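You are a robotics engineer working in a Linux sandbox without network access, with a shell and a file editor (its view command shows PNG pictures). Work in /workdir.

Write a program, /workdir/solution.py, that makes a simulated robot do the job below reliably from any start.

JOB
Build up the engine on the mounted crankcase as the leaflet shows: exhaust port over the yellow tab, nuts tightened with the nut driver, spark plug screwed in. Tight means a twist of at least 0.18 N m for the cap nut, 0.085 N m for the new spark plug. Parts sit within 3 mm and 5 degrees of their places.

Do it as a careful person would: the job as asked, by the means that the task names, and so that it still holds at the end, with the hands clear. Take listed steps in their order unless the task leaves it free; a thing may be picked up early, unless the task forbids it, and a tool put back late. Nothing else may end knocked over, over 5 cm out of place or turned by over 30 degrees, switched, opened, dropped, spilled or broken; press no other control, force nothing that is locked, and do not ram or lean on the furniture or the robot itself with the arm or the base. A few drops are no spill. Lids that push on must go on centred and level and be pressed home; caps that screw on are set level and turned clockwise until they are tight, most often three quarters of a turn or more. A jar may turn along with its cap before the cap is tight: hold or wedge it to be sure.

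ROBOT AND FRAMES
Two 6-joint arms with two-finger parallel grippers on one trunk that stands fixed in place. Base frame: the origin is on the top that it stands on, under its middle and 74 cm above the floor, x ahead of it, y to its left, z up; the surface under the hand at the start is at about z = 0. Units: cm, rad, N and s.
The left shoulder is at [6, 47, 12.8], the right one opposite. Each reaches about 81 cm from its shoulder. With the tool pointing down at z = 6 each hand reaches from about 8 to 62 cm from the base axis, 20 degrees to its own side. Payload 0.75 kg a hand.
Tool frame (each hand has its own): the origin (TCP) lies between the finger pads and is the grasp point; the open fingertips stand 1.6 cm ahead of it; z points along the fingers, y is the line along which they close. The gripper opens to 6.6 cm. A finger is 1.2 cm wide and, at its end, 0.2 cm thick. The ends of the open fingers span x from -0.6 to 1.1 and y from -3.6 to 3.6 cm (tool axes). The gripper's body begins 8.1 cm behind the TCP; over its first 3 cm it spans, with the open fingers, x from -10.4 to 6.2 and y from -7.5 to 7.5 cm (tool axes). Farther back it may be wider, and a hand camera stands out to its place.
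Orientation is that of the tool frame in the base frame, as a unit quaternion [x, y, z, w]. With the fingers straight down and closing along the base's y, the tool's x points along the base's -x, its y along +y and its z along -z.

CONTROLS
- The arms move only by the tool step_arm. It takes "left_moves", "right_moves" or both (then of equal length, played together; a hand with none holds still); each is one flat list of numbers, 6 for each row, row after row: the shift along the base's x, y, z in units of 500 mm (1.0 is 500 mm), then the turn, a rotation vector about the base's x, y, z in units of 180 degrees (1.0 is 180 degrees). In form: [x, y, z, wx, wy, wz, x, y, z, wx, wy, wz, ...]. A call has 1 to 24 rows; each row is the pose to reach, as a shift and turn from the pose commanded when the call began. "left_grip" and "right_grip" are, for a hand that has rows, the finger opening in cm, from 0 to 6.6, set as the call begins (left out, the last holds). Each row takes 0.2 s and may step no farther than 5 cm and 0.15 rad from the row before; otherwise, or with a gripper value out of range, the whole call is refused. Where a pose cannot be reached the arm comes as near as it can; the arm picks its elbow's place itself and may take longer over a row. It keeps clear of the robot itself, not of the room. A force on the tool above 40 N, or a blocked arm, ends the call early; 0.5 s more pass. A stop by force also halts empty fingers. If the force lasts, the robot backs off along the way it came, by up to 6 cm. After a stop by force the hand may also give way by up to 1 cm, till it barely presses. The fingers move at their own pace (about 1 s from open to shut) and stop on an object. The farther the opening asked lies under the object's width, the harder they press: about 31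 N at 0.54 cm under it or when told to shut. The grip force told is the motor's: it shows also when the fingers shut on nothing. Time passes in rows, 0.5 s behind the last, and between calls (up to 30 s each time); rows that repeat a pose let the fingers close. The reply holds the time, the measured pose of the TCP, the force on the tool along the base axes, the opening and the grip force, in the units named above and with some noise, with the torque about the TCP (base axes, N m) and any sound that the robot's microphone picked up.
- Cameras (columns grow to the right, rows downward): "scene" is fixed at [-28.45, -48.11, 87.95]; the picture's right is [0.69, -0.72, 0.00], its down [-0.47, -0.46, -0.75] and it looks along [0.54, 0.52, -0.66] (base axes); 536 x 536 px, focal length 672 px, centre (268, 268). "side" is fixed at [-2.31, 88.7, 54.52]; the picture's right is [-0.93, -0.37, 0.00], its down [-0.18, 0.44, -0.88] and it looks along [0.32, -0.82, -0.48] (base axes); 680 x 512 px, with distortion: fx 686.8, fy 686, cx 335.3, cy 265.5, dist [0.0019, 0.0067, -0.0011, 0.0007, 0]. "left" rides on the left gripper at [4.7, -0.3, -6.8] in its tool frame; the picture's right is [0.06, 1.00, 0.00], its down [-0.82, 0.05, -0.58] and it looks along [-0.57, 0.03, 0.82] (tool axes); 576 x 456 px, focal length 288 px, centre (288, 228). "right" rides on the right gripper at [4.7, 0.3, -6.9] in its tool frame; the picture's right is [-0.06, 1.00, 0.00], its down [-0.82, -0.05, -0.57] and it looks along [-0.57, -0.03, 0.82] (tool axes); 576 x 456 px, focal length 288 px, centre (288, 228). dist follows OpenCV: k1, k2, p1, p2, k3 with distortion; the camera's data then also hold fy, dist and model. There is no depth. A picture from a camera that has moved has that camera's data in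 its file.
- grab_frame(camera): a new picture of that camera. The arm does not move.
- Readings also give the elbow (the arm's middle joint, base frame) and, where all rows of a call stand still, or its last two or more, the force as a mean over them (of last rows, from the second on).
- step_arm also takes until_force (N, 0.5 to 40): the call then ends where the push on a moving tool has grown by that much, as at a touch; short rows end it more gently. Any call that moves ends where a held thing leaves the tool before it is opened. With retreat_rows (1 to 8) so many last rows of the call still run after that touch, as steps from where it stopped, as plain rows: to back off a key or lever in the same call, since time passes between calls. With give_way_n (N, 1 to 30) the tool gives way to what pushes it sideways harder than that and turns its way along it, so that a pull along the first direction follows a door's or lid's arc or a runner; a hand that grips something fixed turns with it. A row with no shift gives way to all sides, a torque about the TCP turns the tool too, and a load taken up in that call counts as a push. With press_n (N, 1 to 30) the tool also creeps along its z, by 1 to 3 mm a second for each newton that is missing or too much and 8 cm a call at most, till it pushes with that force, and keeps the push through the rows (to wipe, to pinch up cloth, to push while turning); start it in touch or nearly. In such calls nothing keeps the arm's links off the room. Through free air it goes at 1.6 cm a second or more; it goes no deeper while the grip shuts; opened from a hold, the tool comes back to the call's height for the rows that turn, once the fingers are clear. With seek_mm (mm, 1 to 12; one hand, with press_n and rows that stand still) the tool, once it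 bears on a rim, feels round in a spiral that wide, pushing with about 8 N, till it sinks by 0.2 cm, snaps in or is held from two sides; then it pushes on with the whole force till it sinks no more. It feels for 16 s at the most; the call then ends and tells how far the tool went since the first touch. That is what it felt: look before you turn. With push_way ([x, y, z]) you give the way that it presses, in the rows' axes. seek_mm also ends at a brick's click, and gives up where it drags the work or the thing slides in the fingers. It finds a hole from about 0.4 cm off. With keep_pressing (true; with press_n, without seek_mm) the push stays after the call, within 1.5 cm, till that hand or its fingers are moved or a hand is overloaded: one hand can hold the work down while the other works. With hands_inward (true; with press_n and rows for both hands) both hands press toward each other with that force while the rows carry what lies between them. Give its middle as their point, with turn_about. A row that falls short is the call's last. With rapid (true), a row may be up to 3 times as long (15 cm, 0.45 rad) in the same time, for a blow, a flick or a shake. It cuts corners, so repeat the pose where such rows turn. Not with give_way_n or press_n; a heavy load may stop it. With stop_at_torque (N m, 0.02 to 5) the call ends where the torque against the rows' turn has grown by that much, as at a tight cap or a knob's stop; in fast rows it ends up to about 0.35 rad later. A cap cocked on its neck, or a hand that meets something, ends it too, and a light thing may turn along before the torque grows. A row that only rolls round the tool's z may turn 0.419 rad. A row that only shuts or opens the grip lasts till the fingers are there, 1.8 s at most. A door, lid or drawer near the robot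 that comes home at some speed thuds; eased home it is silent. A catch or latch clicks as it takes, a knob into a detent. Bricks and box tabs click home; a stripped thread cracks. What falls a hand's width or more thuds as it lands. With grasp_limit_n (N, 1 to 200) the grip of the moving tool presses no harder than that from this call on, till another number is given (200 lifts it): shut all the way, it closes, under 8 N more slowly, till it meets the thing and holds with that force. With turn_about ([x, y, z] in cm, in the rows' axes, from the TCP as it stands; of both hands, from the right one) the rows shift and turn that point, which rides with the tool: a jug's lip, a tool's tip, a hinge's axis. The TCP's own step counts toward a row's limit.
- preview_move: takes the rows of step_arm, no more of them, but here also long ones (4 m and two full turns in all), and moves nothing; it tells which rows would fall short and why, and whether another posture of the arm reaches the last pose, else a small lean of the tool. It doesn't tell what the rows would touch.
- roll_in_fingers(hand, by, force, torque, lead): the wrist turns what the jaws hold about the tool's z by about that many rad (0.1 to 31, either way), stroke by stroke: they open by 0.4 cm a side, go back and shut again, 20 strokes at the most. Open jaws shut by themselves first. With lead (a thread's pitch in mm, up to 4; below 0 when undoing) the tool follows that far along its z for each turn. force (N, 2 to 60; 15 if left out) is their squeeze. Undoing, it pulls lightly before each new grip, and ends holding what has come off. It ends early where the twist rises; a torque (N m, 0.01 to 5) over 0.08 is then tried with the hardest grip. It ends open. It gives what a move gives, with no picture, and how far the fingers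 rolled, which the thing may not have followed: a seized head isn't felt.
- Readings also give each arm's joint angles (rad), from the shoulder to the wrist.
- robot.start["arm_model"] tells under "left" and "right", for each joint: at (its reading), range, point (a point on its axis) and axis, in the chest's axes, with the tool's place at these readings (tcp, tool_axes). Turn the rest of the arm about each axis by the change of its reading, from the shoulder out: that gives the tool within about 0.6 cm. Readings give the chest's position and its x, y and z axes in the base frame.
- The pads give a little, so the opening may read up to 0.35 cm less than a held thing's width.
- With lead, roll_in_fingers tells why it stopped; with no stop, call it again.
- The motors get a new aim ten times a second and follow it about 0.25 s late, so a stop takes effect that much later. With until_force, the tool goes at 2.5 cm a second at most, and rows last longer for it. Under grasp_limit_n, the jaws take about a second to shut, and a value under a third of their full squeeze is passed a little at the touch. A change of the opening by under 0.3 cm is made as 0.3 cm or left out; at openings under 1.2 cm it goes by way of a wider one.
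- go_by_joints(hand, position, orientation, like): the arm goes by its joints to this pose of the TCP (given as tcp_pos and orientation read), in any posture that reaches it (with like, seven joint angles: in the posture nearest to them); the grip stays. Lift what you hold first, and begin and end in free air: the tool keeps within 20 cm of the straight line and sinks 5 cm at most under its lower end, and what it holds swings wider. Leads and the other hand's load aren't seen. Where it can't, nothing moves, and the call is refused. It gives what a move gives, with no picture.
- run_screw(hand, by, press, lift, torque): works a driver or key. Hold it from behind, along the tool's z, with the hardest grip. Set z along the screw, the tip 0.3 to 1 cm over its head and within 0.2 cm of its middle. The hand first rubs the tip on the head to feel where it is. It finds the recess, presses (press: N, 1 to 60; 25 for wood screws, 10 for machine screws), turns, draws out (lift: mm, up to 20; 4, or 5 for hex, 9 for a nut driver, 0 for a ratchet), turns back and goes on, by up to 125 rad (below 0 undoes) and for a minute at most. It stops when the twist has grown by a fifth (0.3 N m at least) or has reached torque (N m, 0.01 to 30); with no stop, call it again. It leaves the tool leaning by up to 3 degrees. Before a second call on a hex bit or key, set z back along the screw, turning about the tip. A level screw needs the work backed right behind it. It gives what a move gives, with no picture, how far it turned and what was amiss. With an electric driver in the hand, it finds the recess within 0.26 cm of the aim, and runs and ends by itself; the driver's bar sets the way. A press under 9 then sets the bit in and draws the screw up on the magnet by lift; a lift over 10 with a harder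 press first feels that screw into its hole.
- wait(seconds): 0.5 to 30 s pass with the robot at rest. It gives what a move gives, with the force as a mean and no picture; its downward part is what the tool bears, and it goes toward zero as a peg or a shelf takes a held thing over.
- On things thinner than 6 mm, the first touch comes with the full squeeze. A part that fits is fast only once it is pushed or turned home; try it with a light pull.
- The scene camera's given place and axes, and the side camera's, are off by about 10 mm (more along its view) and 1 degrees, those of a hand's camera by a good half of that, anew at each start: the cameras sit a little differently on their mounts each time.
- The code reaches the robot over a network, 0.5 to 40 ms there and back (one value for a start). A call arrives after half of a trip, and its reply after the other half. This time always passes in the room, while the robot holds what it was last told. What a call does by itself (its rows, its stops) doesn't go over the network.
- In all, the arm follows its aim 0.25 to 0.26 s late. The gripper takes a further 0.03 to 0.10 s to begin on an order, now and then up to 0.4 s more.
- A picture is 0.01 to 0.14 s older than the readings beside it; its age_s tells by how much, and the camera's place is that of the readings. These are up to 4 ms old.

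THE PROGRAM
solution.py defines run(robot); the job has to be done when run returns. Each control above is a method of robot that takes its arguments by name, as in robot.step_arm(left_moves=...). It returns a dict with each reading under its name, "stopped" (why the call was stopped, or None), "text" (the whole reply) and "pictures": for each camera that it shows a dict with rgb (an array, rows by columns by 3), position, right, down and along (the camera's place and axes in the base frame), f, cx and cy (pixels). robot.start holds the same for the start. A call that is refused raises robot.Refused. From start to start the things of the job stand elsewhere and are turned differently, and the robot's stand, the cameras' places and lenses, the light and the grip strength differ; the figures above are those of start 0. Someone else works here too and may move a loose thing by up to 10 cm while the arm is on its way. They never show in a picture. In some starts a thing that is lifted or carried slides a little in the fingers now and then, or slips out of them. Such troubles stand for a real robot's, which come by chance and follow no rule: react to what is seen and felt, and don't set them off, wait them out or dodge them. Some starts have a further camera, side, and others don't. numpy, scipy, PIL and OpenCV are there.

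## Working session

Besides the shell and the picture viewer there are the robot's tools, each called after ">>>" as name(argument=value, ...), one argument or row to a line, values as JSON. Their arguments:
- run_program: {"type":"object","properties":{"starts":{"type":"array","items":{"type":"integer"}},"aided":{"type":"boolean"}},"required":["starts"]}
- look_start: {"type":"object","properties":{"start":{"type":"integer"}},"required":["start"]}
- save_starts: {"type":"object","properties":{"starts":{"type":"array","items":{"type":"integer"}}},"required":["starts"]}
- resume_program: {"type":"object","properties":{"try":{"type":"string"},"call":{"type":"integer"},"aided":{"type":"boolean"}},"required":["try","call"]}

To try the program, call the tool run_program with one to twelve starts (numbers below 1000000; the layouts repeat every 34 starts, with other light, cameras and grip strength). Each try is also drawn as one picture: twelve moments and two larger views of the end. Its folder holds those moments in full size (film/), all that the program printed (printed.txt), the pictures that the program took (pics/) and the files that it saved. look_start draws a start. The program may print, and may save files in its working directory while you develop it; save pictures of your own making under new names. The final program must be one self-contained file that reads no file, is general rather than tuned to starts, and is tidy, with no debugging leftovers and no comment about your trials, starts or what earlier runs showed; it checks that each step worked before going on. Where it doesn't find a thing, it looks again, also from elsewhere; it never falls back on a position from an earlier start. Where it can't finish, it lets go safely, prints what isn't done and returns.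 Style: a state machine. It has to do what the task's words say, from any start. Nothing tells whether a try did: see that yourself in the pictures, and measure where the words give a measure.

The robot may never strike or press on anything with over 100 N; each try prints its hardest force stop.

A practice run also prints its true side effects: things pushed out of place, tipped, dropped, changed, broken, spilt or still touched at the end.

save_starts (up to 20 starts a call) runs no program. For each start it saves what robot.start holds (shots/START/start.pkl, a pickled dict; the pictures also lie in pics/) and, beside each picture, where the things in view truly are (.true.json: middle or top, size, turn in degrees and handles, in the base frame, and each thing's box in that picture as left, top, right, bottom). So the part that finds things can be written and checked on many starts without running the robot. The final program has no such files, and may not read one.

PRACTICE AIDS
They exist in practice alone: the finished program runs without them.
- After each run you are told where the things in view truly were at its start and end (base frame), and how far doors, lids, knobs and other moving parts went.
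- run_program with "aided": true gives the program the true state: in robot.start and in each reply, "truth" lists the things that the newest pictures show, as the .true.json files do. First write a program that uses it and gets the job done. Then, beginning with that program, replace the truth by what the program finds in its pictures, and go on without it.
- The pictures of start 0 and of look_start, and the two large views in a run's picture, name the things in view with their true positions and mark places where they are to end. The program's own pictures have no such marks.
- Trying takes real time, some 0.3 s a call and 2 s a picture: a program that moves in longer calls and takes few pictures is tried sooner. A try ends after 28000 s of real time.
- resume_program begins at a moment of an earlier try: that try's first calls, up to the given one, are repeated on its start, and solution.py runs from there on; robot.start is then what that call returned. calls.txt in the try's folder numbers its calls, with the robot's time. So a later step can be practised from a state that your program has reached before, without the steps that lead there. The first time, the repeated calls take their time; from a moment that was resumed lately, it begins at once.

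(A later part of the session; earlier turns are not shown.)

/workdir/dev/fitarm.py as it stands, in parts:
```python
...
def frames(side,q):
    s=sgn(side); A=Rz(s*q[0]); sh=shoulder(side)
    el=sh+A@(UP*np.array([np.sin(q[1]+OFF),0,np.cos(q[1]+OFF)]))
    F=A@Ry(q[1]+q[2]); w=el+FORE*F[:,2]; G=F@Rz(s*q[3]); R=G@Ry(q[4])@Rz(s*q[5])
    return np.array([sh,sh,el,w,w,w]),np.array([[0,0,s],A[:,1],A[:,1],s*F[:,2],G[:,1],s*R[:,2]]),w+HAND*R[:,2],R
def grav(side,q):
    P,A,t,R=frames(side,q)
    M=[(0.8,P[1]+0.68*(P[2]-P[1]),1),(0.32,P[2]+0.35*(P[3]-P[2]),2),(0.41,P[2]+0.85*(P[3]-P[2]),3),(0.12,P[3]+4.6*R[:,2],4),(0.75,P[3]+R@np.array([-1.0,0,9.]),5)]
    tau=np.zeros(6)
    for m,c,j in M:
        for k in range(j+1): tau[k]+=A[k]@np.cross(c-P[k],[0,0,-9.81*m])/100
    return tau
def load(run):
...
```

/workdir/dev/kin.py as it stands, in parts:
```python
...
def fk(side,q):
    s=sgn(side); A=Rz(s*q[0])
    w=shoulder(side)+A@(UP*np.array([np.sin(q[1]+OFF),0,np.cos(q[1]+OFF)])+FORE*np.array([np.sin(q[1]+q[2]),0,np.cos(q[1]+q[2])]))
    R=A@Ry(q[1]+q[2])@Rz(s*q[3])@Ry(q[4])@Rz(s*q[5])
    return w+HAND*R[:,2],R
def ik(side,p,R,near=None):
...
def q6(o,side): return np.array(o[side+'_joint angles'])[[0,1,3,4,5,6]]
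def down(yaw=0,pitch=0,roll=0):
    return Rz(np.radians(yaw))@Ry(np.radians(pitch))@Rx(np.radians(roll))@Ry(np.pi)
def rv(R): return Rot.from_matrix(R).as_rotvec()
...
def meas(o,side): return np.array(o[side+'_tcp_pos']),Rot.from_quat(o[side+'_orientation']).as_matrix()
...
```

View /workdir/view/m.png

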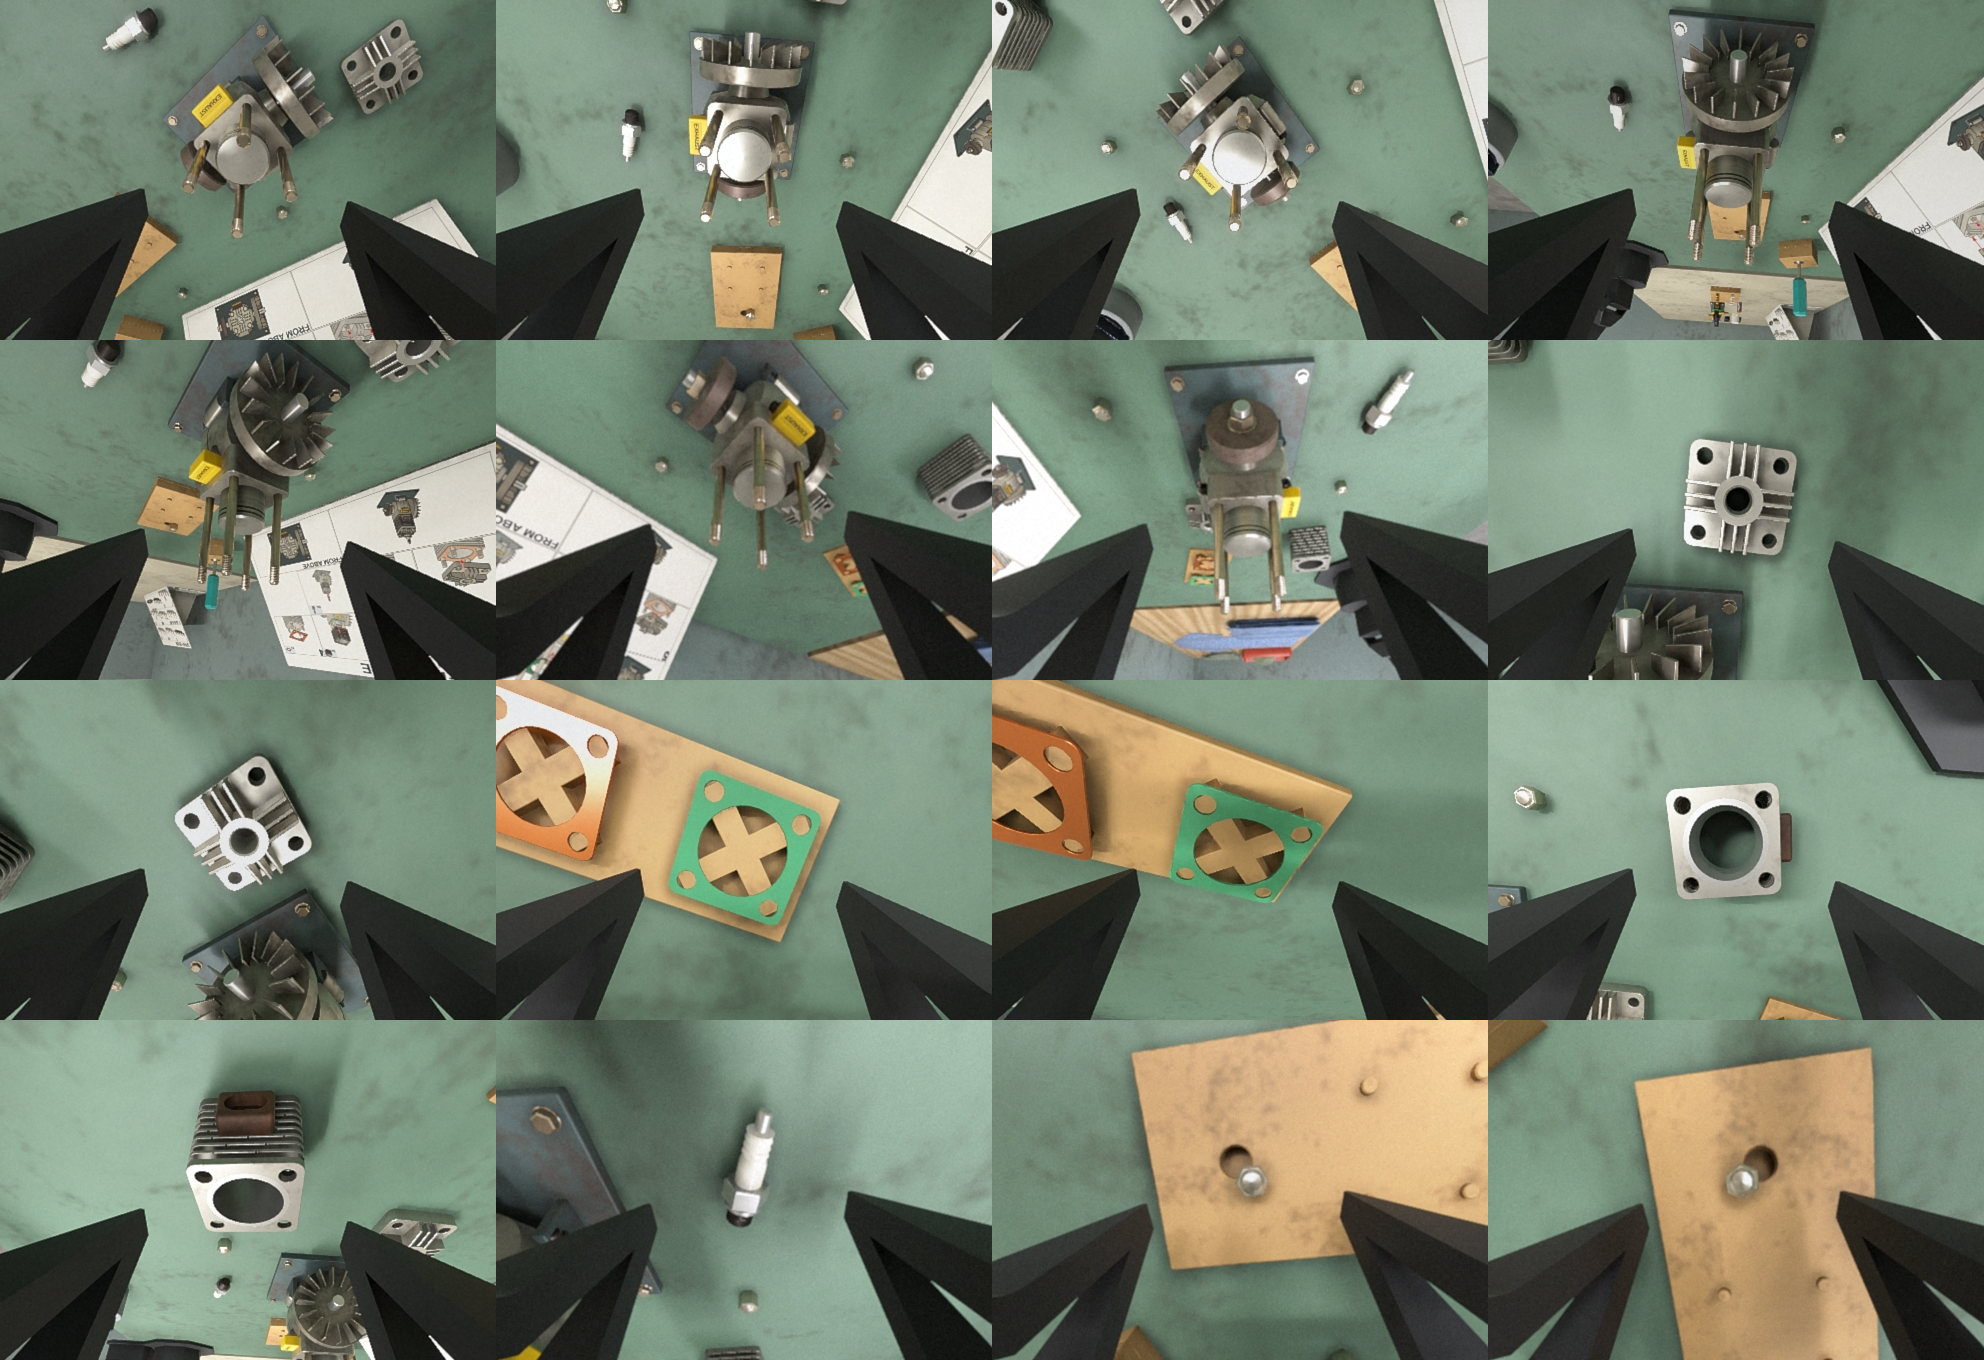

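```bash
cd /workdir; cat solution.py; cat dev/t10.py; cat > dev/t12.py <<'E'
from kin import *
from fitarm import frames,grav
np.set_printoptions(suppress=True,linewidth=220,precision=3)
for run in ['005_start0','005_start3','005_start7','006_start0']:
  log=pickle.load(open(f'../runs/{run}/log.pkl','rb'))
  for side in('left','right'):
    L=[];T=[];G=[];D=[];prev=None
    for e in log:
        if e['kind']!='move' or e['side']!=side or e['o']['stopped']: continue
        o=e['o']; q=ik(side,*meas(o,side)); qc=ik(side,e['p'],e['R'])
        P,A,t,R=frames(side,q); F=np.array(o.get(side+'_mean force',o[side+'_wrist_force'])); M=np.array(o[side+'_moment'])
        if prev is not None:
            L.append(qc-q); T.append(np.cross(A,t-P)@F/100+A@M); G.append(grav(side,q)); D.append(q-prev)
        prev=q
    L,T,G,D=map(np.array,(L,T,G,D))
    k=(L*T).sum(0)/(L*L).sum(0)
    print(run,side,len(L),'kp',k,'res deg',np.degrees((T/k-L).std(0)))
    for s in(1,-1): print('    band',s,np.array([np.degrees(np.median(L[s*D[:,j]>.03,j])) for j in range(6)]),np.array([np.degrees(np.std(L[s*D[:,j]>.03,j])) for j in range(6)]))
E
cd dev; python3 t12.py
```

```text
import sys; sys.path.insert(0,'/workdir/dev')
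from kin import *
def run(robot):
    log=[]; rng=np.random.default_rng(5); out=[]
    L=Arm(robot,'left',log); R=Arm(robot,'right',log)
    L.go([30,22,22],down(-30),quiet=True); R.go([40,-14,22],down(40),quiet=True)
    Q0={A:ik(A.side,A.p,A.R) for A in (L,R)}
    def play(tag,seq):
        a={}
        for A in (L,R):
            P=[fk(A.side,Q0[A]+np.radians(d)) for d in seq]
            a[A.side+'_moves']=[float(x) for p,Rr in P for x in np.r_[(p-A.p)/50,rv(Rr@A.R.T)/np.pi]]
            A.p,A.R=P[-1]
        o=robot.step_arm(**a)
        out.append((tag,np.array(seq),[np.degrees(ik(A.side,*meas(o,A.side))-Q0[A]) for A in (L,R)],[np.degrees(q6(o,A.side)-Q0[A]) for A in (L,R)],o))
    one=np.ones(6); db=np.array([.25,.8,.6,.25,.25,.2])
    play('init',[-one,-2*one]); play('init',[-one,0*one])
    for k in range(1,25): play('slow',[k*.05*one])
    for k in range(6): play('still',[24*.05*one])
    for n in (1,4,12):
        for k in range(8):
            t=rng.uniform(-1,1,6)
            play('back',[-db,t*.3-2*db-.3,t-2*db-.3]); play(f'app{n}',[t+db-(3*db+.3)*(1-i/n) for i in range(1,n+1)])
    for name,per in (('deg1',1),('deg2',2)):
        for k in range(8):
            t=rng.uniform(-1,1,6); m=20//per
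            play(name,[t]+[t+(-1)**i*(db*1.5+.3)*(1-i/m) for i in range(m) for _ in range(per)]+[t])
    for amp in (1,1.5,2,2.5,3):
        for s in (1,1,1,-1,-1,-1): play(f'pulse{amp}',[t+s*amp*db,t])
    pickle.dump(out,open('fr.pkl','wb'))
import pickle,numpy as np,glob
np.set_printoptions(suppress=True,linewidth=220,precision=2)
out=pickle.load(open(sorted(glob.glob('runs/*/fr.pkl'))[-1],'rb'))
prev=None
for tag,seq,q,qj,o in out:
    if tag in('slow','still'): print(tag,round(seq[-1][0],2),q[0],qj[0],o['left_tcp_pos'])
for tag in ('app1','app4','app12','deg1','deg2'):
    E=np.array([np.array(q)-seq[-1] for t,seq,q,qj,o in out if t==tag])
    print(tag,'mean',E.mean(0)[0],E.mean(0)[1],'sd',E.std(0)[0],E.std(0)[1])
for a,b in zip(out[:-1],out[1:]):
    if b[0].startswith('pulse'): print(b[0],np.sign(b[1][0]-b[1][1])[0],b[2][0]-b[1][-1],b[2][1]-b[1][-1])
005_start0 left 27 kp [  17.038    8.188 -169.815   -3.42    26.798   -1.904] res deg [1.158 3.424 0.626 3.078 3.498 1.106]
    band 1 [-0.064  0.26   0.277  0.271  0.296 -0.008] [0.34  0.277 0.45  0.493 0.304 0.423]
    band -1 [-0.04  -0.856 -0.515 -0.368 -0.398 -0.031] [0.364 0.481 0.402 0.652 0.34  0.33 ]
005_start0 right 27 kp [  14.894    2.644 -212.732   11.124   -7.35    -2.042] res deg [ 1.62  15.412  0.521  1.013 14.083  0.834]
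    band 1 [-0.065  0.035  0.439  0.539 -0.12  -0.159] [0.205 0.326 0.293 0.257 0.297 0.263]
    band -1 [-0.381 -1.243 -0.392  0.04  -0.5   -0.236] [0.185 0.484 0.518 0.296 0.386 0.292]
005_start3 left 27 kp [  -2.192   27.61  -149.42    -2.525   22.664    0.113] res deg [11.571  1.087  0.752  4.762  4.65  20.066]
    band 1 [ 0.153  0.653  0.542 -0.17   0.011 -0.032] [0.502 0.34  0.519 0.675 0.587 0.427]
    band -1 [ 0.283 -0.955 -0.373 -1.017 -0.734  0.011] [0.522 0.651 0.575 0.815 0.488 0.565]
005_start3 right 27 kp [   1.53    10.802 -151.628    2.636   31.885    0.562] res deg [15.867  3.227  0.589  3.965  2.904  2.98 ]
    band 1 [ 0.427  0.723  0.657  0.146 -0.107 -0.128] [0.306 0.435 0.476 0.55  0.52  0.485]
    band -1 [ 0.075 -0.908 -0.52  -0.785 -0.439 -0.087] [0.601 0.509 0.693 0.614 0.533 0.655]
005_start7 left 27 kp [  -0.021   30.189 -163.548   -2.46    78.418    0.073] res deg [1178.512    0.88     0.474    4.834    1.179   20.208]
    band 1 [0.251 0.632 0.419 0.03  0.233 0.12 ] [0.343 0.256 0.525 0.424 0.424 0.396]
    band -1 [-0.072 -0.881 -0.909 -0.256 -0.414 -0.151] [0.434 0.528 0.388 0.651 0.305 0.466]
005_start7 right 27 kp [  -0.928    0.418 -229.787    6.572   53.087   -1.659] res deg [22.48  79.861  0.288  1.527  1.496  1.024]
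    band 1 [-0.148  0.3    0.286  0.579  0.007 -0.199] [0.187 0.251 0.272 0.323 0.376 0.265]
    band -1 [-0.546 -1.345 -0.589  0.143 -0.432 -0.362] [0.188 0.47  0.342 0.407 0.346 0.251]
006_start0 left 92 kp [-13.345 -27.278 -86.471  -2.037  -0.089  -0.498] res deg [  1.304   1.871   1.215   4.926 795.482   3.048]
    band 1 [0.221 0.31  0.213 0.054 0.121 0.357] [0.363 0.569 0.483 0.711 0.635 0.624]
    band -1 [ 0.121 -0.854 -0.501 -0.508 -0.374  0.006] [0.357 0.733 0.68  0.61  0.609 0.626]
006_start0 right 45 kp [   1.034  -20.389 -140.153    0.837   44.985   -0.27 ] res deg [20.732  2.596  0.699 13.924  1.951  6.943]
    band 1 [-0.112  0.403 -0.033  0.268  0.109 -0.181] [0.236 0.27  0.376 0.443 0.274 0.389]
    band -1 [-0.449 -0.909 -0.946  0.098  0.051 -0.372] [0.252 0.46  0.468 0.351 0.492 0.372]
```

```bash
cd /workdir; cat > dev/t13.py <<'E'
import pickle,numpy as np,glob
np.set_printoptions(suppress=True,linewidth=220,precision=2)
out=pickle.load(open('runs/008_start0/fr.pkl','rb'))
for tag,seq,q,qj,o in out[:32:2]+out[32:48]:
    print(tag,seq[-1],q[0]-seq[-1],o['left_wrist_force'],o['left_moment'],o['time'])
print(out[-1][-1]['text'])
E
python3 dev/t13.py; tail -5 runs/008_start0/calls.txt | cut -c1-400
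```

```text
init [-2. -2. -2. -2. -2. -2.] [ 0.1   1.1   0.89  0.43  0.03 -0.11] [-0.6, -1.0, -3.6] [0.15, 0.25, 0.0] 5.8
slow [0.05 0.05 0.05 0.05 0.05 0.05] [-0.33 -0.61 -0.06  0.03 -0.45 -0.6 ] [0.9, -0.1, 3.3] [-0.1, -0.16, -0.01] 7.4
slow [0.15 0.15 0.15 0.15 0.15 0.15] [-0.4  -0.49  0.09  0.38 -0.5  -0.58] [1.3, -1.4, 1.9] [-0.11, -0.17, -0.03] 8.8
slow [0.25 0.25 0.25 0.25 0.25 0.25] [-0.25 -0.55  0.09  0.14 -0.53 -0.39] [1.8, -0.6, 3.3] [-0.08, -0.1, 0.0] 10.3
slow [0.35 0.35 0.35 0.35 0.35 0.35] [-0.34 -0.45 -0.04  0.04 -0.13 -0.62] [-0.8, 1.6, 0.1] [-0.15, -0.14, -0.04] 11.7
slow [0.45 0.45 0.45 0.45 0.45 0.45] [-0.2  -0.62  0.28  0.07 -0.39 -0.37] [1.9, 0.2, 3.7] [0.15, 0.14, -0.01] 13.1
slow [0.55 0.55 0.55 0.55 0.55 0.55] [-0.29 -0.63  0.24  0.34 -0.46 -0.48] [0.6, 0.0, 2.1] [-0.11, -0.14, -0.03] 14.7
slow [0.65 0.65 0.65 0.65 0.65 0.65] [-0.34 -0.7   0.2   0.2  -0.49 -0.54] [0.8, -0.6, 2.6] [-0.05, 0.01, -0.06] 16.1
slow [0.75 0.75 0.75 0.75 0.75 0.75] [-0.29 -0.46  0.07  0.07 -0.08 -0.45] [-1.7, 3.3, -0.6] [-0.19, -0.2, -0.03] 17.5
slow [0.85 0.85 0.85 0.85 0.85 0.85] [-0.29 -0.57  0.05 -0.02 -0.25 -0.34] [0.3, -1.5, 3.0] [0.06, 0.05, -0.04] 18.9
slow [0.95 0.95 0.95 0.95 0.95 0.95] [-0.39 -0.49 -0.07  0.22 -0.18 -0.57] [-0.1, -0.5, 1.8] [-0.12, -0.08, -0.05] 20.4
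slow [1.05 1.05 1.05 1.05 1.05 1.05] [-0.45 -0.45  0.1   0.06 -0.12 -0.66] [-1.3, 2.3, -0.3] [-0.2, -0.17, -0.04] 21.8
slow [1.15 1.15 1.15 1.15 1.15 1.15] [-0.4  -0.53  0.07  0.03 -0.22 -0.61] [-1.0, 1.3, -0.3] [-0.16, -0.18, -0.01] 23.2
still [1.2 1.2 1.2 1.2 1.2 1.2] [-0.2  -0.52 -0.02 -0.04 -0.13 -0.3 ] [1.7, -0.3, 2.4] [0.02, 0.04, -0.09] 24.7
still [1.2 1.2 1.2 1.2 1.2 1.2] [-0.2  -0.54  0.06 -0.04 -0.19 -0.4 ] [-0.1, 1.3, 2.6] [0.05, 0.04, -0.05] 26.1
still [1.2 1.2 1.2 1.2 1.2 1.2] [-0.13 -0.51  0.08 -0.14 -0.19 -0.33] [0.0, 0.3, 2.1] [-0.01, 0.05, -0.01] 27.5
back [-0.19 -1.28 -1.47 -1.23 -1.69 -0.93] [-0.42  1.07  0.44  0.51  0.57 -0.39] [-0.5, 1.2, -3.0] [0.17, 0.25, 0.03] 29.4
app1 [ 0.86  1.42  0.63 -0.18 -0.64 -0.03] [-0.71 -0.71 -0.13  0.24 -0.47 -0.67] [0.3, -0.3, 2.1] [-0.17, -0.2, 0.01] 30.1
back [-0.98 -2.81 -2.4   0.2  -0.5  -1.23] [-0.03  1.4   0.39  0.22 -0.16  0.05] [-0.5, -0.7, -5.0] [-0.16, -0.25, 0.03] 31.2
app1 [ 0.07 -0.11 -0.3   1.25  0.55 -0.33] [-0.36 -0.52 -0.47  0.08 -0.07 -0.62] [0.8, 0.2, 3.0] [-0.15, -0.23, -0.02] 31.9
back [-0.93 -0.95 -0.7  -0.11 -1.02 -0.71] [-0.08  0.38  0.18  0.18 -0.06 -0.21] [4.8, -5.1, 4.4] [0.24, 0.13, 0.01] 33.0
app1 [0.12 1.75 1.4  0.94 0.03 0.19] [-0.62 -0.71  0.2   0.04 -0.58 -0.65] [0.3, -0.1, 3.0] [-0.12, -0.24, -0.07] 33.8
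back [-0.45 -2.78 -1.39 -1.26 -0.04 -1.57] [-0.44  1.12  0.89  0.55 -0.42 -0.41] [1.7, -0.4, -4.5] [-0.16, -0.04, 0.02] 35.0
app1 [ 0.6  -0.08  0.71 -0.21  1.01 -0.67] [-0.63 -0.58  0.01  0.16 -0.25 -0.67] [0.5, 0.1, 2.8] [-0.16, -0.18, -0.04] 36.0
back [-0.44 -1.16 -2.05 -0.01 -0.06 -1.66] [-0.54  0.5   0.65 -0.02 -0.26 -0.06] [-1.9, 2.7, -5.4] [-0.19, -0.17, 0.01] 37.1
app1 [ 0.61  1.54  0.05  1.04  0.99 -0.76] [-0.57 -0.61 -0.04 -0.03 -0.68 -0.57] [0.7, -0.7, 2.7] [-0.16, -0.26, -0.02] 37.8
back [-0.39 -2.9  -1.49 -0.93 -1.39 -1.05] [-0.32  1.37  0.58  0.39  0.16 -0.27] [-0.8, -0.4, -4.3] [0.06, 0.16, 0.01] 38.9
app1 [ 0.66 -0.2   0.61  0.12 -0.34 -0.15] [-0.57 -0.37 -0.2   0.12 -0.44 -0.87] [1.1, -0.5, 3.0] [-0.12, -0.15, -0.01] 39.6
back [-0.19 -2.27 -2.2  -0.4  -0.9  -0.1 ] [-0.51  1.1   0.8   0.18  0.15 -0.75] [0.5, -0.4, -3.7] [0.24, 0.17, -0.05] 40.7
app1 [ 0.86  0.43 -0.1   0.65  0.15  0.8 ] [-0.44 -0.66  0.01  0.11 -0.56 -0.53] [1.4, -0.5, 2.5] [-0.15, -0.23, -0.02] 41.5
back [-1.33 -2.26 -0.9  -0.79 -0.79 -1.23] [-0.06  1.42  0.28  0.47  0.31 -0.28] [1.8, -2.5, -2.7] [0.13, 0.19, 0.03] 42.7
app1 [-0.28  0.44  1.2   0.26  0.26 -0.33] [-0.31 -0.8   0.02  0.09 -0.53 -0.41] [1.4, -0.6, 2.9] [-0.13, -0.24, 0.0] 43.4
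time: 202.5
left_tcp_pos: [30.55, 22.19, 22.89]
left_orientation: [0.261, 0.965, -0.012, 0.021]
left_wrist_force: [1.0, -0.2, 2.9]
left_moment: [-0.11, -0.2, -0.01]
left_width: 6.59
left_finger_force: 0.1
left_joint angles: [0.792, -0.066, 0.0, 1.648, -0.002, 1.511, 0.262]
left_elbow: [8.81, 44.19, 43.1]
right_tcp_pos: [40.45, -14.28, 21.98]
right_orientation: [-0.344, 0.939, 0.002, 0.013]
right_wrist_force: [4.1, 3.5, 2.9]
right_moment: [0.11, -0.14, 0.06]
right_width: 6.59
right_finger_force: 0.1
right_joint angles: [0.763, 0.405, 0.0, 1.037, -0.007, 1.676, 0.059]
right_elbow: [18.5, -35.11, 38.0]
left joints allow a turn about the tool's z of: [3.316, -2.793]
right joints allow a turn about the tool's z of: [2.967, -2.967]
chest position: [0.01, 0.01, 12.79]
chest axes: [[1.0, 0.0, 0.0], [0.0, 1.0, 0.0], [0.0, 0.0, 1.0]]
124 198.3 s step_arm
125 199.6 s step_arm
126 200.7 s step_arm
127 201.6 s step_arm
128 202.5 s step_arm
```

```bash
cd /workdir/dev; cat > t14.py <<'E'
from kin import *
from fitarm import frames
np.set_printoptions(suppress=True,linewidth=220,precision=3)
for run in ['005_start0','005_start3','006_start0']:
  D=pickle.load(open(f'../runs/{run}/pba.pkl','rb'))
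  for side in('left','right'):
    V=[v for v in D['V'] if v['cam']==side]
    a=np.degrees([q6(v['o'],side)-v['q'] for v in V]); b=np.degrees([ik(side,*meas(v['o'],side))-v['q'] for v in V])
    c=np.array([meas(v['o'],side)[0]-fk(side,v['q'])[0] for v in V]); d=np.array([meas(v['o'],side)[0]-fk(side,q6(v['o'],side))[0] for v in V])
    print(run,side,'joints',a.mean(0),a.std(0),'ik',b.std(0),'pos',c.std(0),d.std(0))
out=pickle.load(open('../runs/008_start0/fr.pkl','rb'))
for tag,seq,q,qj,o in out[2:32]: print(round(seq[-1][0],2),qj[0],o['left_tcp_pos'],o['left_orientation'])
E
python3 t14.py; python3 -c "
import pickle
l=pickle.load(open('/workdir/runs/006_start0/log.pkl','rb'))
p=[e for e in l if e['kind']=='pic'][3]['pic']; print({k:v for k,v in p.items() if k!='rgb'})"
```

```text
005_start0 left joints [-0.015 -0.052  0.104  0.046  0.    -0.05 ] [0.141 0.128 0.197 0.043 0.132 0.134] ik [0.118 0.121 0.18  0.064 0.113 0.116] pos [0.053 0.066 0.035] [0.022 0.019 0.041]
005_start0 right joints [ 0.048 -0.006  0.036  0.027  0.048  0.005] [0.13  0.102 0.158 0.068 0.077 0.129] ik [0.132 0.116 0.17  0.071 0.082 0.149] pos [0.058 0.074 0.03 ] [0.03  0.022 0.039]
005_start3 left joints [-0.064  0.257 -0.33   0.004  0.14  -0.077] [0.116 0.147 0.284 0.045 0.127 0.135] ik [0.111 0.139 0.255 0.042 0.132 0.13 ] pos [0.036 0.058 0.022] [0.02  0.02  0.025]
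005_start3 right joints [-0.032  0.193 -0.259  0.053  0.046 -0.049] [0.123 0.079 0.115 0.055 0.057 0.126] ik [0.106 0.081 0.112 0.048 0.096 0.114] pos [0.054 0.042 0.022] [0.025 0.022 0.024]
006_start0 left joints [-0.055 -0.119  0.177  0.033  0.013 -0.11 ] [0.145 0.162 0.246 0.098 0.179 0.172] ik [0.146 0.151 0.235 0.094 0.171 0.153] pos [0.063 0.056 0.036] [0.024 0.021 0.026]
006_start0 right joints [ 0.053 -0.06   0.06  -0.073 -0.008  0.058] [0.158 0.127 0.251 0.166 0.143 0.244] ik [0.149 0.133 0.27  0.169 0.164 0.243] pos [0.034 0.062 0.056] [0.034 0.024 0.033]
0.05 [-0.275 -0.458 -0.132  0.115 -0.36  -0.585] [30.14, 22.06, 22.35] [0.261, 0.965, -0.005, 0.007]
0.1 [-0.161 -0.286 -0.075  0.401 -0.246 -0.47 ] [30.0, 21.98, 22.18] [0.261, 0.965, -0.006, 0.003]
0.15 [-0.161 -0.286  0.154  0.516 -0.246 -0.47 ] [29.96, 21.99, 22.08] [0.26, 0.965, -0.006, 0.001]
0.2 [-0.161 -0.171  0.269  0.516 -0.246 -0.47 ] [29.93, 22.01, 22.03] [0.26, 0.965, -0.005, 0.001]
0.25 [-0.046 -0.171  0.269  0.516 -0.246 -0.241] [29.85, 21.96, 22.0] [0.26, 0.966, -0.004, 0.0]
0.3 [-0.046 -0.171  0.269  0.516  0.155 -0.241] [29.75, 22.07, 21.95] [0.261, 0.965, -0.003, -0.004]
0.35 [-0.046 -0.057  0.269  0.516  0.212 -0.241] [29.75, 22.05, 21.9] [0.261, 0.965, -0.001, -0.005]
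0.4 [ 0.126 -0.057  0.269  0.516  0.212 -0.184] [29.67, 22.01, 21.89] [0.261, 0.965, -0.001, -0.005]
0.45 [ 0.24  -0.057  0.555  0.516  0.212  0.046] [29.54, 22.0, 21.72] [0.26, 0.965, -0.001, -0.007]
0.5 [0.24  0.001 0.555 0.917 0.212 0.046] [29.44, 21.91, 21.67] [0.26, 0.965, -0.003, -0.01]
0.55 [0.24  0.001 0.67  0.917 0.212 0.046] [29.43, 21.92, 21.64] [0.26, 0.965, -0.003, -0.01]
0.6 [0.355 0.001 0.67  0.917 0.212 0.046] [29.42, 21.92, 21.62] [0.26, 0.965, -0.002, -0.011]
0.65 [0.355 0.001 0.727 0.917 0.212 0.046] [29.39, 21.94, 21.59] [0.26, 0.965, -0.002, -0.011]
0.7 [0.412 0.344 0.727 0.917 0.614 0.217] [29.27, 21.97, 21.43] [0.26, 0.966, 0.001, -0.016]
0.75 [0.412 0.344 0.727 0.917 0.728 0.217] [29.25, 21.97, 21.41] [0.26, 0.966, 0.002, -0.017]
0.8 [0.412 0.344 0.727 0.917 0.728 0.217] [29.25, 21.97, 21.4] [0.26, 0.966, 0.002, -0.017]
0.85 [0.527 0.402 0.727 0.917 0.728 0.332] [29.2, 21.93, 21.37] [0.259, 0.966, 0.002, -0.017]
0.9 [0.527 0.516 0.842 1.203 0.728 0.332] [29.11, 21.85, 21.33] [0.26, 0.966, 0.0, -0.02]
0.95 [0.527 0.516 0.842 1.203 0.728 0.332] [29.1, 21.87, 21.28] [0.26, 0.966, 0.001, -0.021]
1.0 [0.642 0.516 0.842 1.203 0.728 0.332] [29.09, 21.88, 21.24] [0.26, 0.966, 0.001, -0.021]
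1.05 [0.642 0.745 1.071 1.203 1.015 0.447] [29.0, 21.97, 21.06] [0.26, 0.965, 0.004, -0.025]
1.1 [0.756 0.745 1.071 1.203 1.015 0.504] [28.91, 21.91, 21.02] [0.26, 0.965, 0.004, -0.026]
1.15 [0.756 0.745 1.071 1.203 1.015 0.504] [28.9, 21.91, 21.01] [0.26, 0.965, 0.004, -0.026]
1.2 [0.928 0.745 1.071 1.203 1.015 0.733] [28.8, 21.84, 21.02] [0.259, 0.965, 0.005, -0.027]
1.2 [1.043 0.745 1.128 1.203 1.015 0.733] [28.78, 21.83, 21.0] [0.259, 0.965, 0.005, -0.027]
1.2 [1.043 0.745 1.128 1.203 1.015 0.733] [28.78, 21.84, 20.98] [0.26, 0.965, 0.005, -0.027]
1.2 [1.043 0.745 1.128 1.203 1.015 0.733] [28.77, 21.84, 20.97] [0.26, 0.965, 0.005, -0.027]
1.2 [1.043 0.745 1.128 1.203 1.015 0.733] [28.76, 21.84, 20.95] [0.26, 0.965, 0.005, -0.028]
1.2 [1.043 0.745 1.128 1.203 1.015 0.733] [28.76, 21.84, 20.94] [0.26, 0.965, 0.006, -0.027]
1.2 [1.043 0.803 1.243 1.203 1.015 0.733] [28.75, 21.84, 20.93] [0.26, 0.965, 0.006, -0.027]
{'position': array([28.96,  9.99, 30.48]), 'right': array([-0.1048,  0.9801,  0.1683]), 'down': array([0.9404, 0.0427, 0.3377]), 'along': array([ 0.3238,  0.1938, -0.9261]), 'f': 288.0, 'cx': 288.0, 'cy': 228.0, 'age_s': 0.047}
```

```bash
mkdir -p /workdir/src; cd /workdir/src; cat > a_geometry.py <<'E'
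"""Builds up the blower engine: gaskets, barrel, head, cap nuts and spark plug.

Lengths are in cm and angles in rad. The arms' readings are off by some degrees, so the program first
calibrates both arms from hand-camera pictures; all planning is then done in that calibrated frame.
"""
import itertools

import cv2
import numpy as np
from scipy import ndimage

# ----------------------------------------------------------------------------- geometry

X, Y, Z = np.eye(3)
DEG = np.pi / 180


def vec(*values):
    return np.array(values, float)


def norm(v):
    return np.linalg.norm(v, axis=-1)


def unit(v):
    return v / (norm(v)[..., None] + 1e-12)


def turn(w):
    """Rotation matrix of a rotation vector."""
    return cv2.Rodrigues(np.array(w, float))[0]


def turn_of(R):
    """Rotation vector of a rotation matrix."""
    return cv2.Rodrigues(np.array(R, float))[0].ravel()


def wrap(angle, period=2 * np.pi):
    return (angle + period / 2) % period - period / 2


def skew(v):
    return np.cross(np.eye(3), v[..., None, :])


class Pose:
    """A rigid transform: position p and axes R (as columns)."""

    def __init__(self, p=(0, 0, 0), R=np.eye(3)):
        self.p, self.R = np.array(p, float), np.array(R, float)

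    def __matmul__(self, other):
        return Pose(self(other.p), self.R @ other.R)

    def __call__(self, points):
        return np.asarray(points, float) @ self.R.T + self.p

    def local(self, points):
        return (np.asarray(points, float) - self.p) @ self.R

    def inv(self):
        return Pose(-self.p @ self.R, self.R.T)

    def moved(self, shift, rotation=(0, 0, 0)):
        """Shifted and turned about its own origin, along the parent's axes."""
        return Pose(self.p + shift, turn(rotation) @ self.R)

    def raised(self, height):
        return self.moved(height * Z)

    def to(self, other):
        """The shift and turn that lead to the other pose."""
        return np.r_[other.p - self.p, turn_of(other.R @ self.R.T)]

    @property
    def yaw(self):
        return np.arctan2(self.R[1, 0], self.R[0, 0])

    @property
    def tilt(self):
        return np.arccos(np.clip(self.R[2, 2], -1, 1))


def upright(p, yaw=0.0):
    return Pose(p, turn(yaw * Z))


def pointing_down(yaw, pitch=0.0, lean=0.0):
    """Tool axes with the fingers down; the camera is on the side opposite to yaw."""
    return turn(yaw * Z) @ turn(pitch * Y) @ turn(lean * X) @ np.diag([-1.0, 1.0, -1.0])


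def jacobian(function, x, step=1e-3):
    """How the pose function(x) shifts and turns with each element of x."""
    here = function(x)
    return np.array([here.to(function(x + step * e)) for e in np.eye(len(x))]).T / step
E
cat > b_arm.py <<'E'


# ----------------------------------------------------------------------------- arms

UPPER_ARM, ELBOW_BEND, FOREARM, HAND = np.hypot(30, 6), np.arctan2(6, 30), 30.0, 19.97
JOINT_LOW = vec(-2.95, -1.75, 0.42, -2.95, 0.25, -2.92)
JOINT_HIGH = vec(2.95, 1.17, 3.0, 2.95, 2.13, 2.92)
FRICTION_LAG = vec(0.2, 0.85, 0.45, 0.15, 0.25, 0.15) * DEG
OPEN = 6.6


class Trouble(Exception):
    """A step did not work out."""


class Arm:
    """One arm: its calibrated kinematics and its moves.

    q are joint angles as they are read. The calibration holds the joints' offsets (0:6), the shift and turn of
    the hand camera on its mount (6:12), and the shift and tilt of the arm's base (12:17).
    """

    def __init__(self, robot, side):
        self.robot, self.side = robot, side
        self.sign = -1 if side == "left" else 1
        self.shoulder = vec(6, -47 * self.sign, 12.8)
        self.calibration = np.zeros(17)
        self.lag = np.zeros(6)
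        self.take_readings(robot.start)
        self.aim = self.read
        self.mount = self.read.inv() @ camera_pose(robot.start["pictures"][side])

    # kinematics

    def links(self, q):
        """Elbow, wrist and tool pose of the ideal arm."""
        waist, slope = turn(self.sign * q[0] * Z), q[1] + q[2]
        elbow = self.shoulder + UPPER_ARM * waist @ vec(np.sin(q[1] + ELBOW_BEND), 0, np.cos(q[1] + ELBOW_BEND))
        fore = waist @ turn(slope * Y)
        wrist = elbow + FOREARM * fore[:, 2]
        R = fore @ turn(self.sign * q[3] * Z) @ turn(q[4] * Y) @ turn(self.sign * q[5] * Z)
        return elbow, wrist, Pose(wrist + HAND * R[:, 2], R)

    def ideal_pose(self, q):
        return self.links(q)[2]

    def ideal_joints(self, pose):
        wrist = pose.p - HAND * pose.R[:, 2] - self.shoulder
        waist = np.arctan2(wrist[1], wrist[0])
        cosine = np.clip((wrist @ wrist - UPPER_ARM ** 2 - FOREARM ** 2) / (2 * UPPER_ARM * FOREARM), -1, 1)
        bend = np.arccos(cosine)
        slope = np.arctan2(norm(wrist[:2]), wrist[2]) - np.arctan2(FOREARM * np.sin(bend), UPPER_ARM + FOREARM * cosine)
        M = (turn(waist * Z) @ turn((slope + bend) * Y)).T @ pose.R
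        return vec(self.sign * waist, slope - ELBOW_BEND, bend + ELBOW_BEND, self.sign * np.arctan2(M[1, 2], M[0, 2]),
                   np.arccos(np.clip(M[2, 2], -1, 1)), self.sign * np.arctan2(M[2, 1], -M[2, 0]))

    def base_error(self, calibration):
        R = turn(np.r_[calibration[15:17], 0])
        return Pose(self.shoulder + calibration[12:15] - R @ self.shoulder, R)

    def tool_at(self, q, calibration=None):
        c = self.calibration if calibration is None else calibration
        return self.base_error(c) @ self.ideal_pose(q + c[:6])

    def camera_on_tool(self, calibration=None):
        c = self.calibration if calibration is None else calibration
        return self.mount.moved(c[6:9], c[9:12])

    def camera_at(self, q, calibration=None):
        return self.tool_at(q, calibration) @ self.camera_on_tool(calibration)

    def joints_for(self, tool):
        return self.ideal_joints(self.base_error(self.calibration).inv() @ tool) - self.calibration[:6]

    def reaches(self, tool, margin=0.0):
        q = self.joints_for(tool)
        return bool(np.all(q > JOINT_LOW + margin) and np.all(q < JOINT_HIGH - margin))

    @property
    def tool(self):
        return self.tool_at(self.q)

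    # readings

    def take_readings(self, reply):
        """The joint readings give the better orientation, the pose reading the better position."""
        angles = np.array(reply[self.side + "_joint angles"], float)[[0, 1, 3, 4, 5, 6]]
        self.read = Pose(reply[self.side + "_tcp_pos"], self.ideal_pose(angles).R)
        self.q = self.ideal_joints(self.read)
        self.width = reply[self.side + "_width"]
        self.force = np.array(reply[self.side + "_wrist_force"], float)
        self.reply = reply

    def call(self, control, **arguments):
        """Calls a control that leaves the arm's aim where the arm ends."""
        self.take_readings(getattr(self.robot, control)(**arguments))
        return self.reply

    def look(self):
        return View(self, self.robot.grab_frame(camera=self.side)["pictures"][self.side])

    # moves

    def play(self, aims, grip=None, **options):
        """Plays ideal tool poses as rows. Returns why the arm was stopped, or None."""
        for first in range(0, len(aims), 20):
            chunk = aims[first:first + 20]
            rows = np.array([self.aim.to(aim) for aim in chunk]) / vec(50, 50, 50, np.pi, np.pi, np.pi)
            arguments = {self.side + "_moves": rows.ravel().tolist(), **options}
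            if grip is not None and first == 0:
                arguments[self.side + "_grip"] = float(np.clip(grip, 0, OPEN))
            stopped = self.call("step_arm", **arguments)["stopped"]
            self.aim = self.read if stopped else chunk[-1]
            if stopped:
                return stopped
        return None
E
```

```text
(no output)
```

```bash
cd /workdir; cat > solution.py <<'E'
import sys; sys.path.insert(0,'/workdir/dev')
from kin import *
def run(robot):
    np.set_printoptions(suppress=True,linewidth=200,precision=2)
    log=[]; rng=np.random.default_rng(5); out=[]; f=open('o.txt','w')
    L=Arm(robot,'left',log); R=Arm(robot,'right',log)
    for A,p,Rr in((L,np.array([30,16,26.]),down(-30)),(R,np.array([36,-16,26.]),down(40))):
        o=robot.go_by_joints(hand=A.side,position=list(map(float,p)),orientation=list(map(float,Rot.from_matrix(Rr).as_quat())))
        A.p,A.R=p,Rr; print(o['text'],file=f)
    for k in range(4):
        g=robot.grab_frame(camera='left'); c=g['pictures']['left']; o=robot.wait(seconds=.5)
        print(g['text'],g['taken'],c['position'],c['along']*100,c['right']*100,o['time'],o['left_tcp_pos'],o['left_orientation'],o['left_joint angles'],file=f)
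    print(robot.preview_move(left_moves=[0,0,0.02,0,0,0,2,0,0,0,0,0])['text'],file=f)
    Q0={A:ik(A.side,A.p,A.R) for A in (L,R)}
    def play(tag,seq):
        a={}
        for A in (L,R):
            P=[fk(A.side,Q0[A]+np.radians(d)) for d in seq]
            a[A.side+'_moves']=[float(x) for p,Rr in P for x in np.r_[(p-A.p)/50,rv(Rr@A.R.T)/np.pi]]
            A.p,A.R=P[-1]
        o=robot.step_arm(**a)
        out.append((tag,np.array(seq),[np.degrees(q6(o,A.side)-Q0[A]) for A in (L,R)],o))
    t=np.zeros(6)
    for k in range(120):
        t=np.clip(t+rng.normal(0,1,6)*rng.choice([.15,.4,1.0],6)*(rng.random(6)<.6),-3,3)
        play('r',[t]); 
        if k%3==0: play('h',[t])
    pickle.dump((out,Q0[L],Q0[R]),open('fr.pkl','wb'))
E
```

```text
(no output)
```

>>> run_program(
  starts=[0,5],
  aided=true,
)

```text
start 0: the program ran to its end; ended at 124 s after 171 calls; force stops 0; side effects: none; picture: runs/009_start0/film.png
truly, at the start (base frame, cm): green base gasket middle [41.8, 45.0, 1.6], turned -106.0 degrees; finned cylinder barrel middle [21.7, 29.5, 2.7], turned -172.0 degrees; copper head gasket middle [39.2, 35.7, 1.6], turned -106.0 degrees; cylinder head middle [37.0, 19.9, 1.3], turned -3.0 degrees; cap nut middle [19.9, 15.5, 0.7], turned -175.0 degrees; cap nut middle [43.9, 2.9, 0.7], turned 83.0 degrees; cap nut middle [46.0, -18.4, 0.7], turned -121.0 degrees; cap nut middle [35.0, -23.4, 2.3], turned 154.0 degrees; new spark plug middle [19.3, 3.8, 1.0], turned -14.0 degrees; teal nut driver middle [48.4, -32.5, 8.5], turned -63.0 degrees; gasket rest middle [40.5, 40.3, 0.8], turned -106.0 degrees; nut driver stand middle [48.4, -32.5, 2.0], turned -63.0 degrees; peg board middle [33.9, -19.7, 1.0], turned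 -86.0 degrees
truly, at the end (base frame, cm): green base gasket middle [41.8, 45.0, 1.6], turned -106.0 degrees; finned cylinder barrel middle [21.7, 29.5, 2.7], turned -172.0 degrees; copper head gasket middle [39.2, 35.7, 1.6], turned -106.0 degrees; cylinder head middle [37.0, 19.9, 1.3], turned -3.0 degrees; cap nut middle [19.9, 15.5, 0.7], turned -175.0 degrees; cap nut middle [43.9, 2.9, 0.7], turned 83.0 degrees; cap nut middle [46.0, -18.4, 0.7], turned -121.0 degrees; cap nut middle [35.0, -23.4, 2.3], turned 154.0 degrees; new spark plug middle [19.3, 3.8, 1.0], turned -14.0 degrees; peg board middle [33.9, -19.7, 1.0], turned -86.0 degrees; teal nut driver middle [48.4, -32.5, 8.5], turned -63.0 degrees; nut driver stand middle [48.4, -32.5, 2.0], turned -63.0 degrees; engine leaflet middle [61.9, -3.1, 13.3], turned -97.0 degrees; gasket rest middle [40.5, 40.3, 0.8], turned -106.0 degrees

start 5: the program ran to its end; ended at 125 s after 171 calls; force stops 0; side effects: none; picture: runs/009_start5/film.png
truly, at the start (base frame, cm): green base gasket middle [21.0, 25.1, 1.6], turned -57.0 degrees; finned cylinder barrel middle [-0.3, 10.6, 2.7], turned -76.0 degrees; copper head gasket middle [26.3, 17.1, 1.6], turned -57.0 degrees; cylinder head middle [12.1, 4.1, 1.3], turned -61.0 degrees; cap nut middle [33.0, 2.2, 0.7], turned 130.0 degrees; cap nut middle [29.0, -4.6, 0.7], turned -19.0 degrees; cap nut middle [12.8, -20.4, 0.7], turned -69.0 degrees; cap nut middle [33.5, 8.0, 0.7], turned 50.0 degrees; new spark plug middle [40.0, -20.5, 1.0], turned -154.0 degrees; engine leaflet middle [49.7, 11.7, 13.3], turned -98.0 degrees; gasket rest middle [23.6, 21.1, 0.8], turned -57.0 degrees; peg board middle [21.7, -18.1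, 1.0], turned -123.0 degrees; teal nut driver middle [34.9, -41.8, 8.5], turned -116.0 degrees; nut driver stand middle [34.9, -41.8, 2.0], turned -116.0 degrees
truly, at the end (base frame, cm): green base gasket middle [21.0, 25.1, 1.6], turned -57.0 degrees; finned cylinder barrel middle [-0.3, 10.6, 2.7], turned -76.0 degrees; copper head gasket middle [26.3, 17.1, 1.6], turned -57.0 degrees; cylinder head middle [12.1, 4.1, 1.3], turned -61.0 degrees; cap nut middle [33.0, 2.2, 0.7], turned 130.0 degrees; cap nut middle [29.0, -4.6, 0.7], turned -19.0 degrees; cap nut middle [12.8, -20.4, 0.7], turned -69.0 degrees; cap nut middle [33.5, 8.0, 0.7], turned 50.0 degrees; new spark plug middle [40.0, -20.5, 1.0], turned -154.0 degrees; engine leaflet middle [49.7, 11.7, 13.3], turned -98.0 degrees; gasket rest middle [23.6, 21.1, 0.8], turned -57.0 degrees; peg board middle [21.7, -18.1, 1.0], turned -123.0 degrees; teal nut driver middle [34.9, -41.8, 8.5], turned -116.0 degrees; nut driver stand middle [34.9, -41.8, 2.0], turned -116.0 degrees
```

```bash
cd /workdir; grep -v "^right_\|chest\|allow" runs/009_start0/o.txt | head -40 | cut -c1-330; cat > dev/t15.py <<'E'
import pickle,numpy as np,cv2,sys
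np.set_printoptions(suppress=True,linewidth=220,precision=2)
rows=[]
for run in('009_start0','009_start5'):
  out,*_=pickle.load(open(f'/workdir/runs/{run}/fr.pkl','rb'))
  for k in(0,1):
    c=np.array([o[1][-1] for o in out]); q=np.array([o[2][k] for o in out])
    row=[]
    for j in range(6):
        im=np.full((300,300,3),255,np.uint8)
        for g in(-1,0,1):
            cv2.line(im,(150+g*60,0),(150+g*60,300),(200,200,200)); cv2.line(im,(0,150+g*100),(300,150+g*100),(200,200,200))
        for i in range(1,len(c)):
            x=c[i,j]-q[i-1,j]; y=c[i,j]-q[i,j]; same=c[i,j]==c[i-1,j]
            cv2.circle(im,(int(150+x*60),int(150-y*100)),2,(0,0,255) if same else (255,0,0),-1)
        row.append(im)
    rows.append(np.hstack(row))
cv2.imwrite('/workdir/view/m.png',np.vstack(rows))
E
python3 dev/t15.py
```

```text
time: 1.1
left_tcp_pos: [29.86, 16.37, 25.49]
left_orientation: [0.254, 0.967, 0.007, -0.008]
left_wrist_force: [-5.1, 7.1, -4.2]
left_moment: [0.16, 0.17, 0.02]
left_width: 6.59
left_finger_force: 0.0
left_joint angles: [0.909, 0.119, 0.0, 1.333, -0.002, 1.712, 0.396]
left_elbow: [11.79, 39.5, 41.9]
time: 2.7
left_tcp_pos: [29.89, 16.25, 25.47]
left_orientation: [0.255, 0.967, 0.006, -0.007]
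left_wrist_force: [-5.8, 7.6, -5.1]
left_moment: [0.11, 0.18, 0.01]
left_width: 6.59
left_finger_force: 0.1
left_joint angles: [0.911, 0.12, 0.0, 1.33, -0.002, 1.71, 0.394]
left_elbow: [11.79, 39.5, 41.9]
taken  [25.85 18.1  32.49] [ 50.98 -23.73 -82.69] [43.75 89.92  1.16] 3.8 [29.91, 16.23, 25.48] [0.255, 0.967, 0.006, -0.007] [0.911, 0.122, 0.0, 1.328, -0.002, 1.71, 0.394]
taken  [25.86 18.09 32.5 ] [ 51.02 -23.8  -82.64] [43.76 89.91  1.13] 4.8 [29.92, 16.21, 25.5] [0.255, 0.967, 0.006, -0.007] [0.911, 0.122, 0.0, 1.328, -0.002, 1.71, 0.394]
taken  [25.86 18.07 32.51] [ 51.06 -23.85 -82.6 ] [43.78 89.9   1.1 ] 5.8 [29.92, 16.2, 25.52] [0.255, 0.967, 0.006, -0.006] [0.911, 0.122, 0.0, 1.326, -0.002, 1.71, 0.394]
taken  [25.86 18.05 32.53] [ 51.1  -23.9  -82.58] [43.79 89.9   1.07] 6.8 [29.93, 16.19, 25.53] [0.255, 0.967, 0.006, -0.006] [0.911, 0.122, 0.0, 1.326, -0.002, 1.71, 0.394]
left hand would fall short: row 2 (row 2: the arm is stretched; short by 84.6 cm and 0.0 rad; no clear posture reaches the last pose from here)
```

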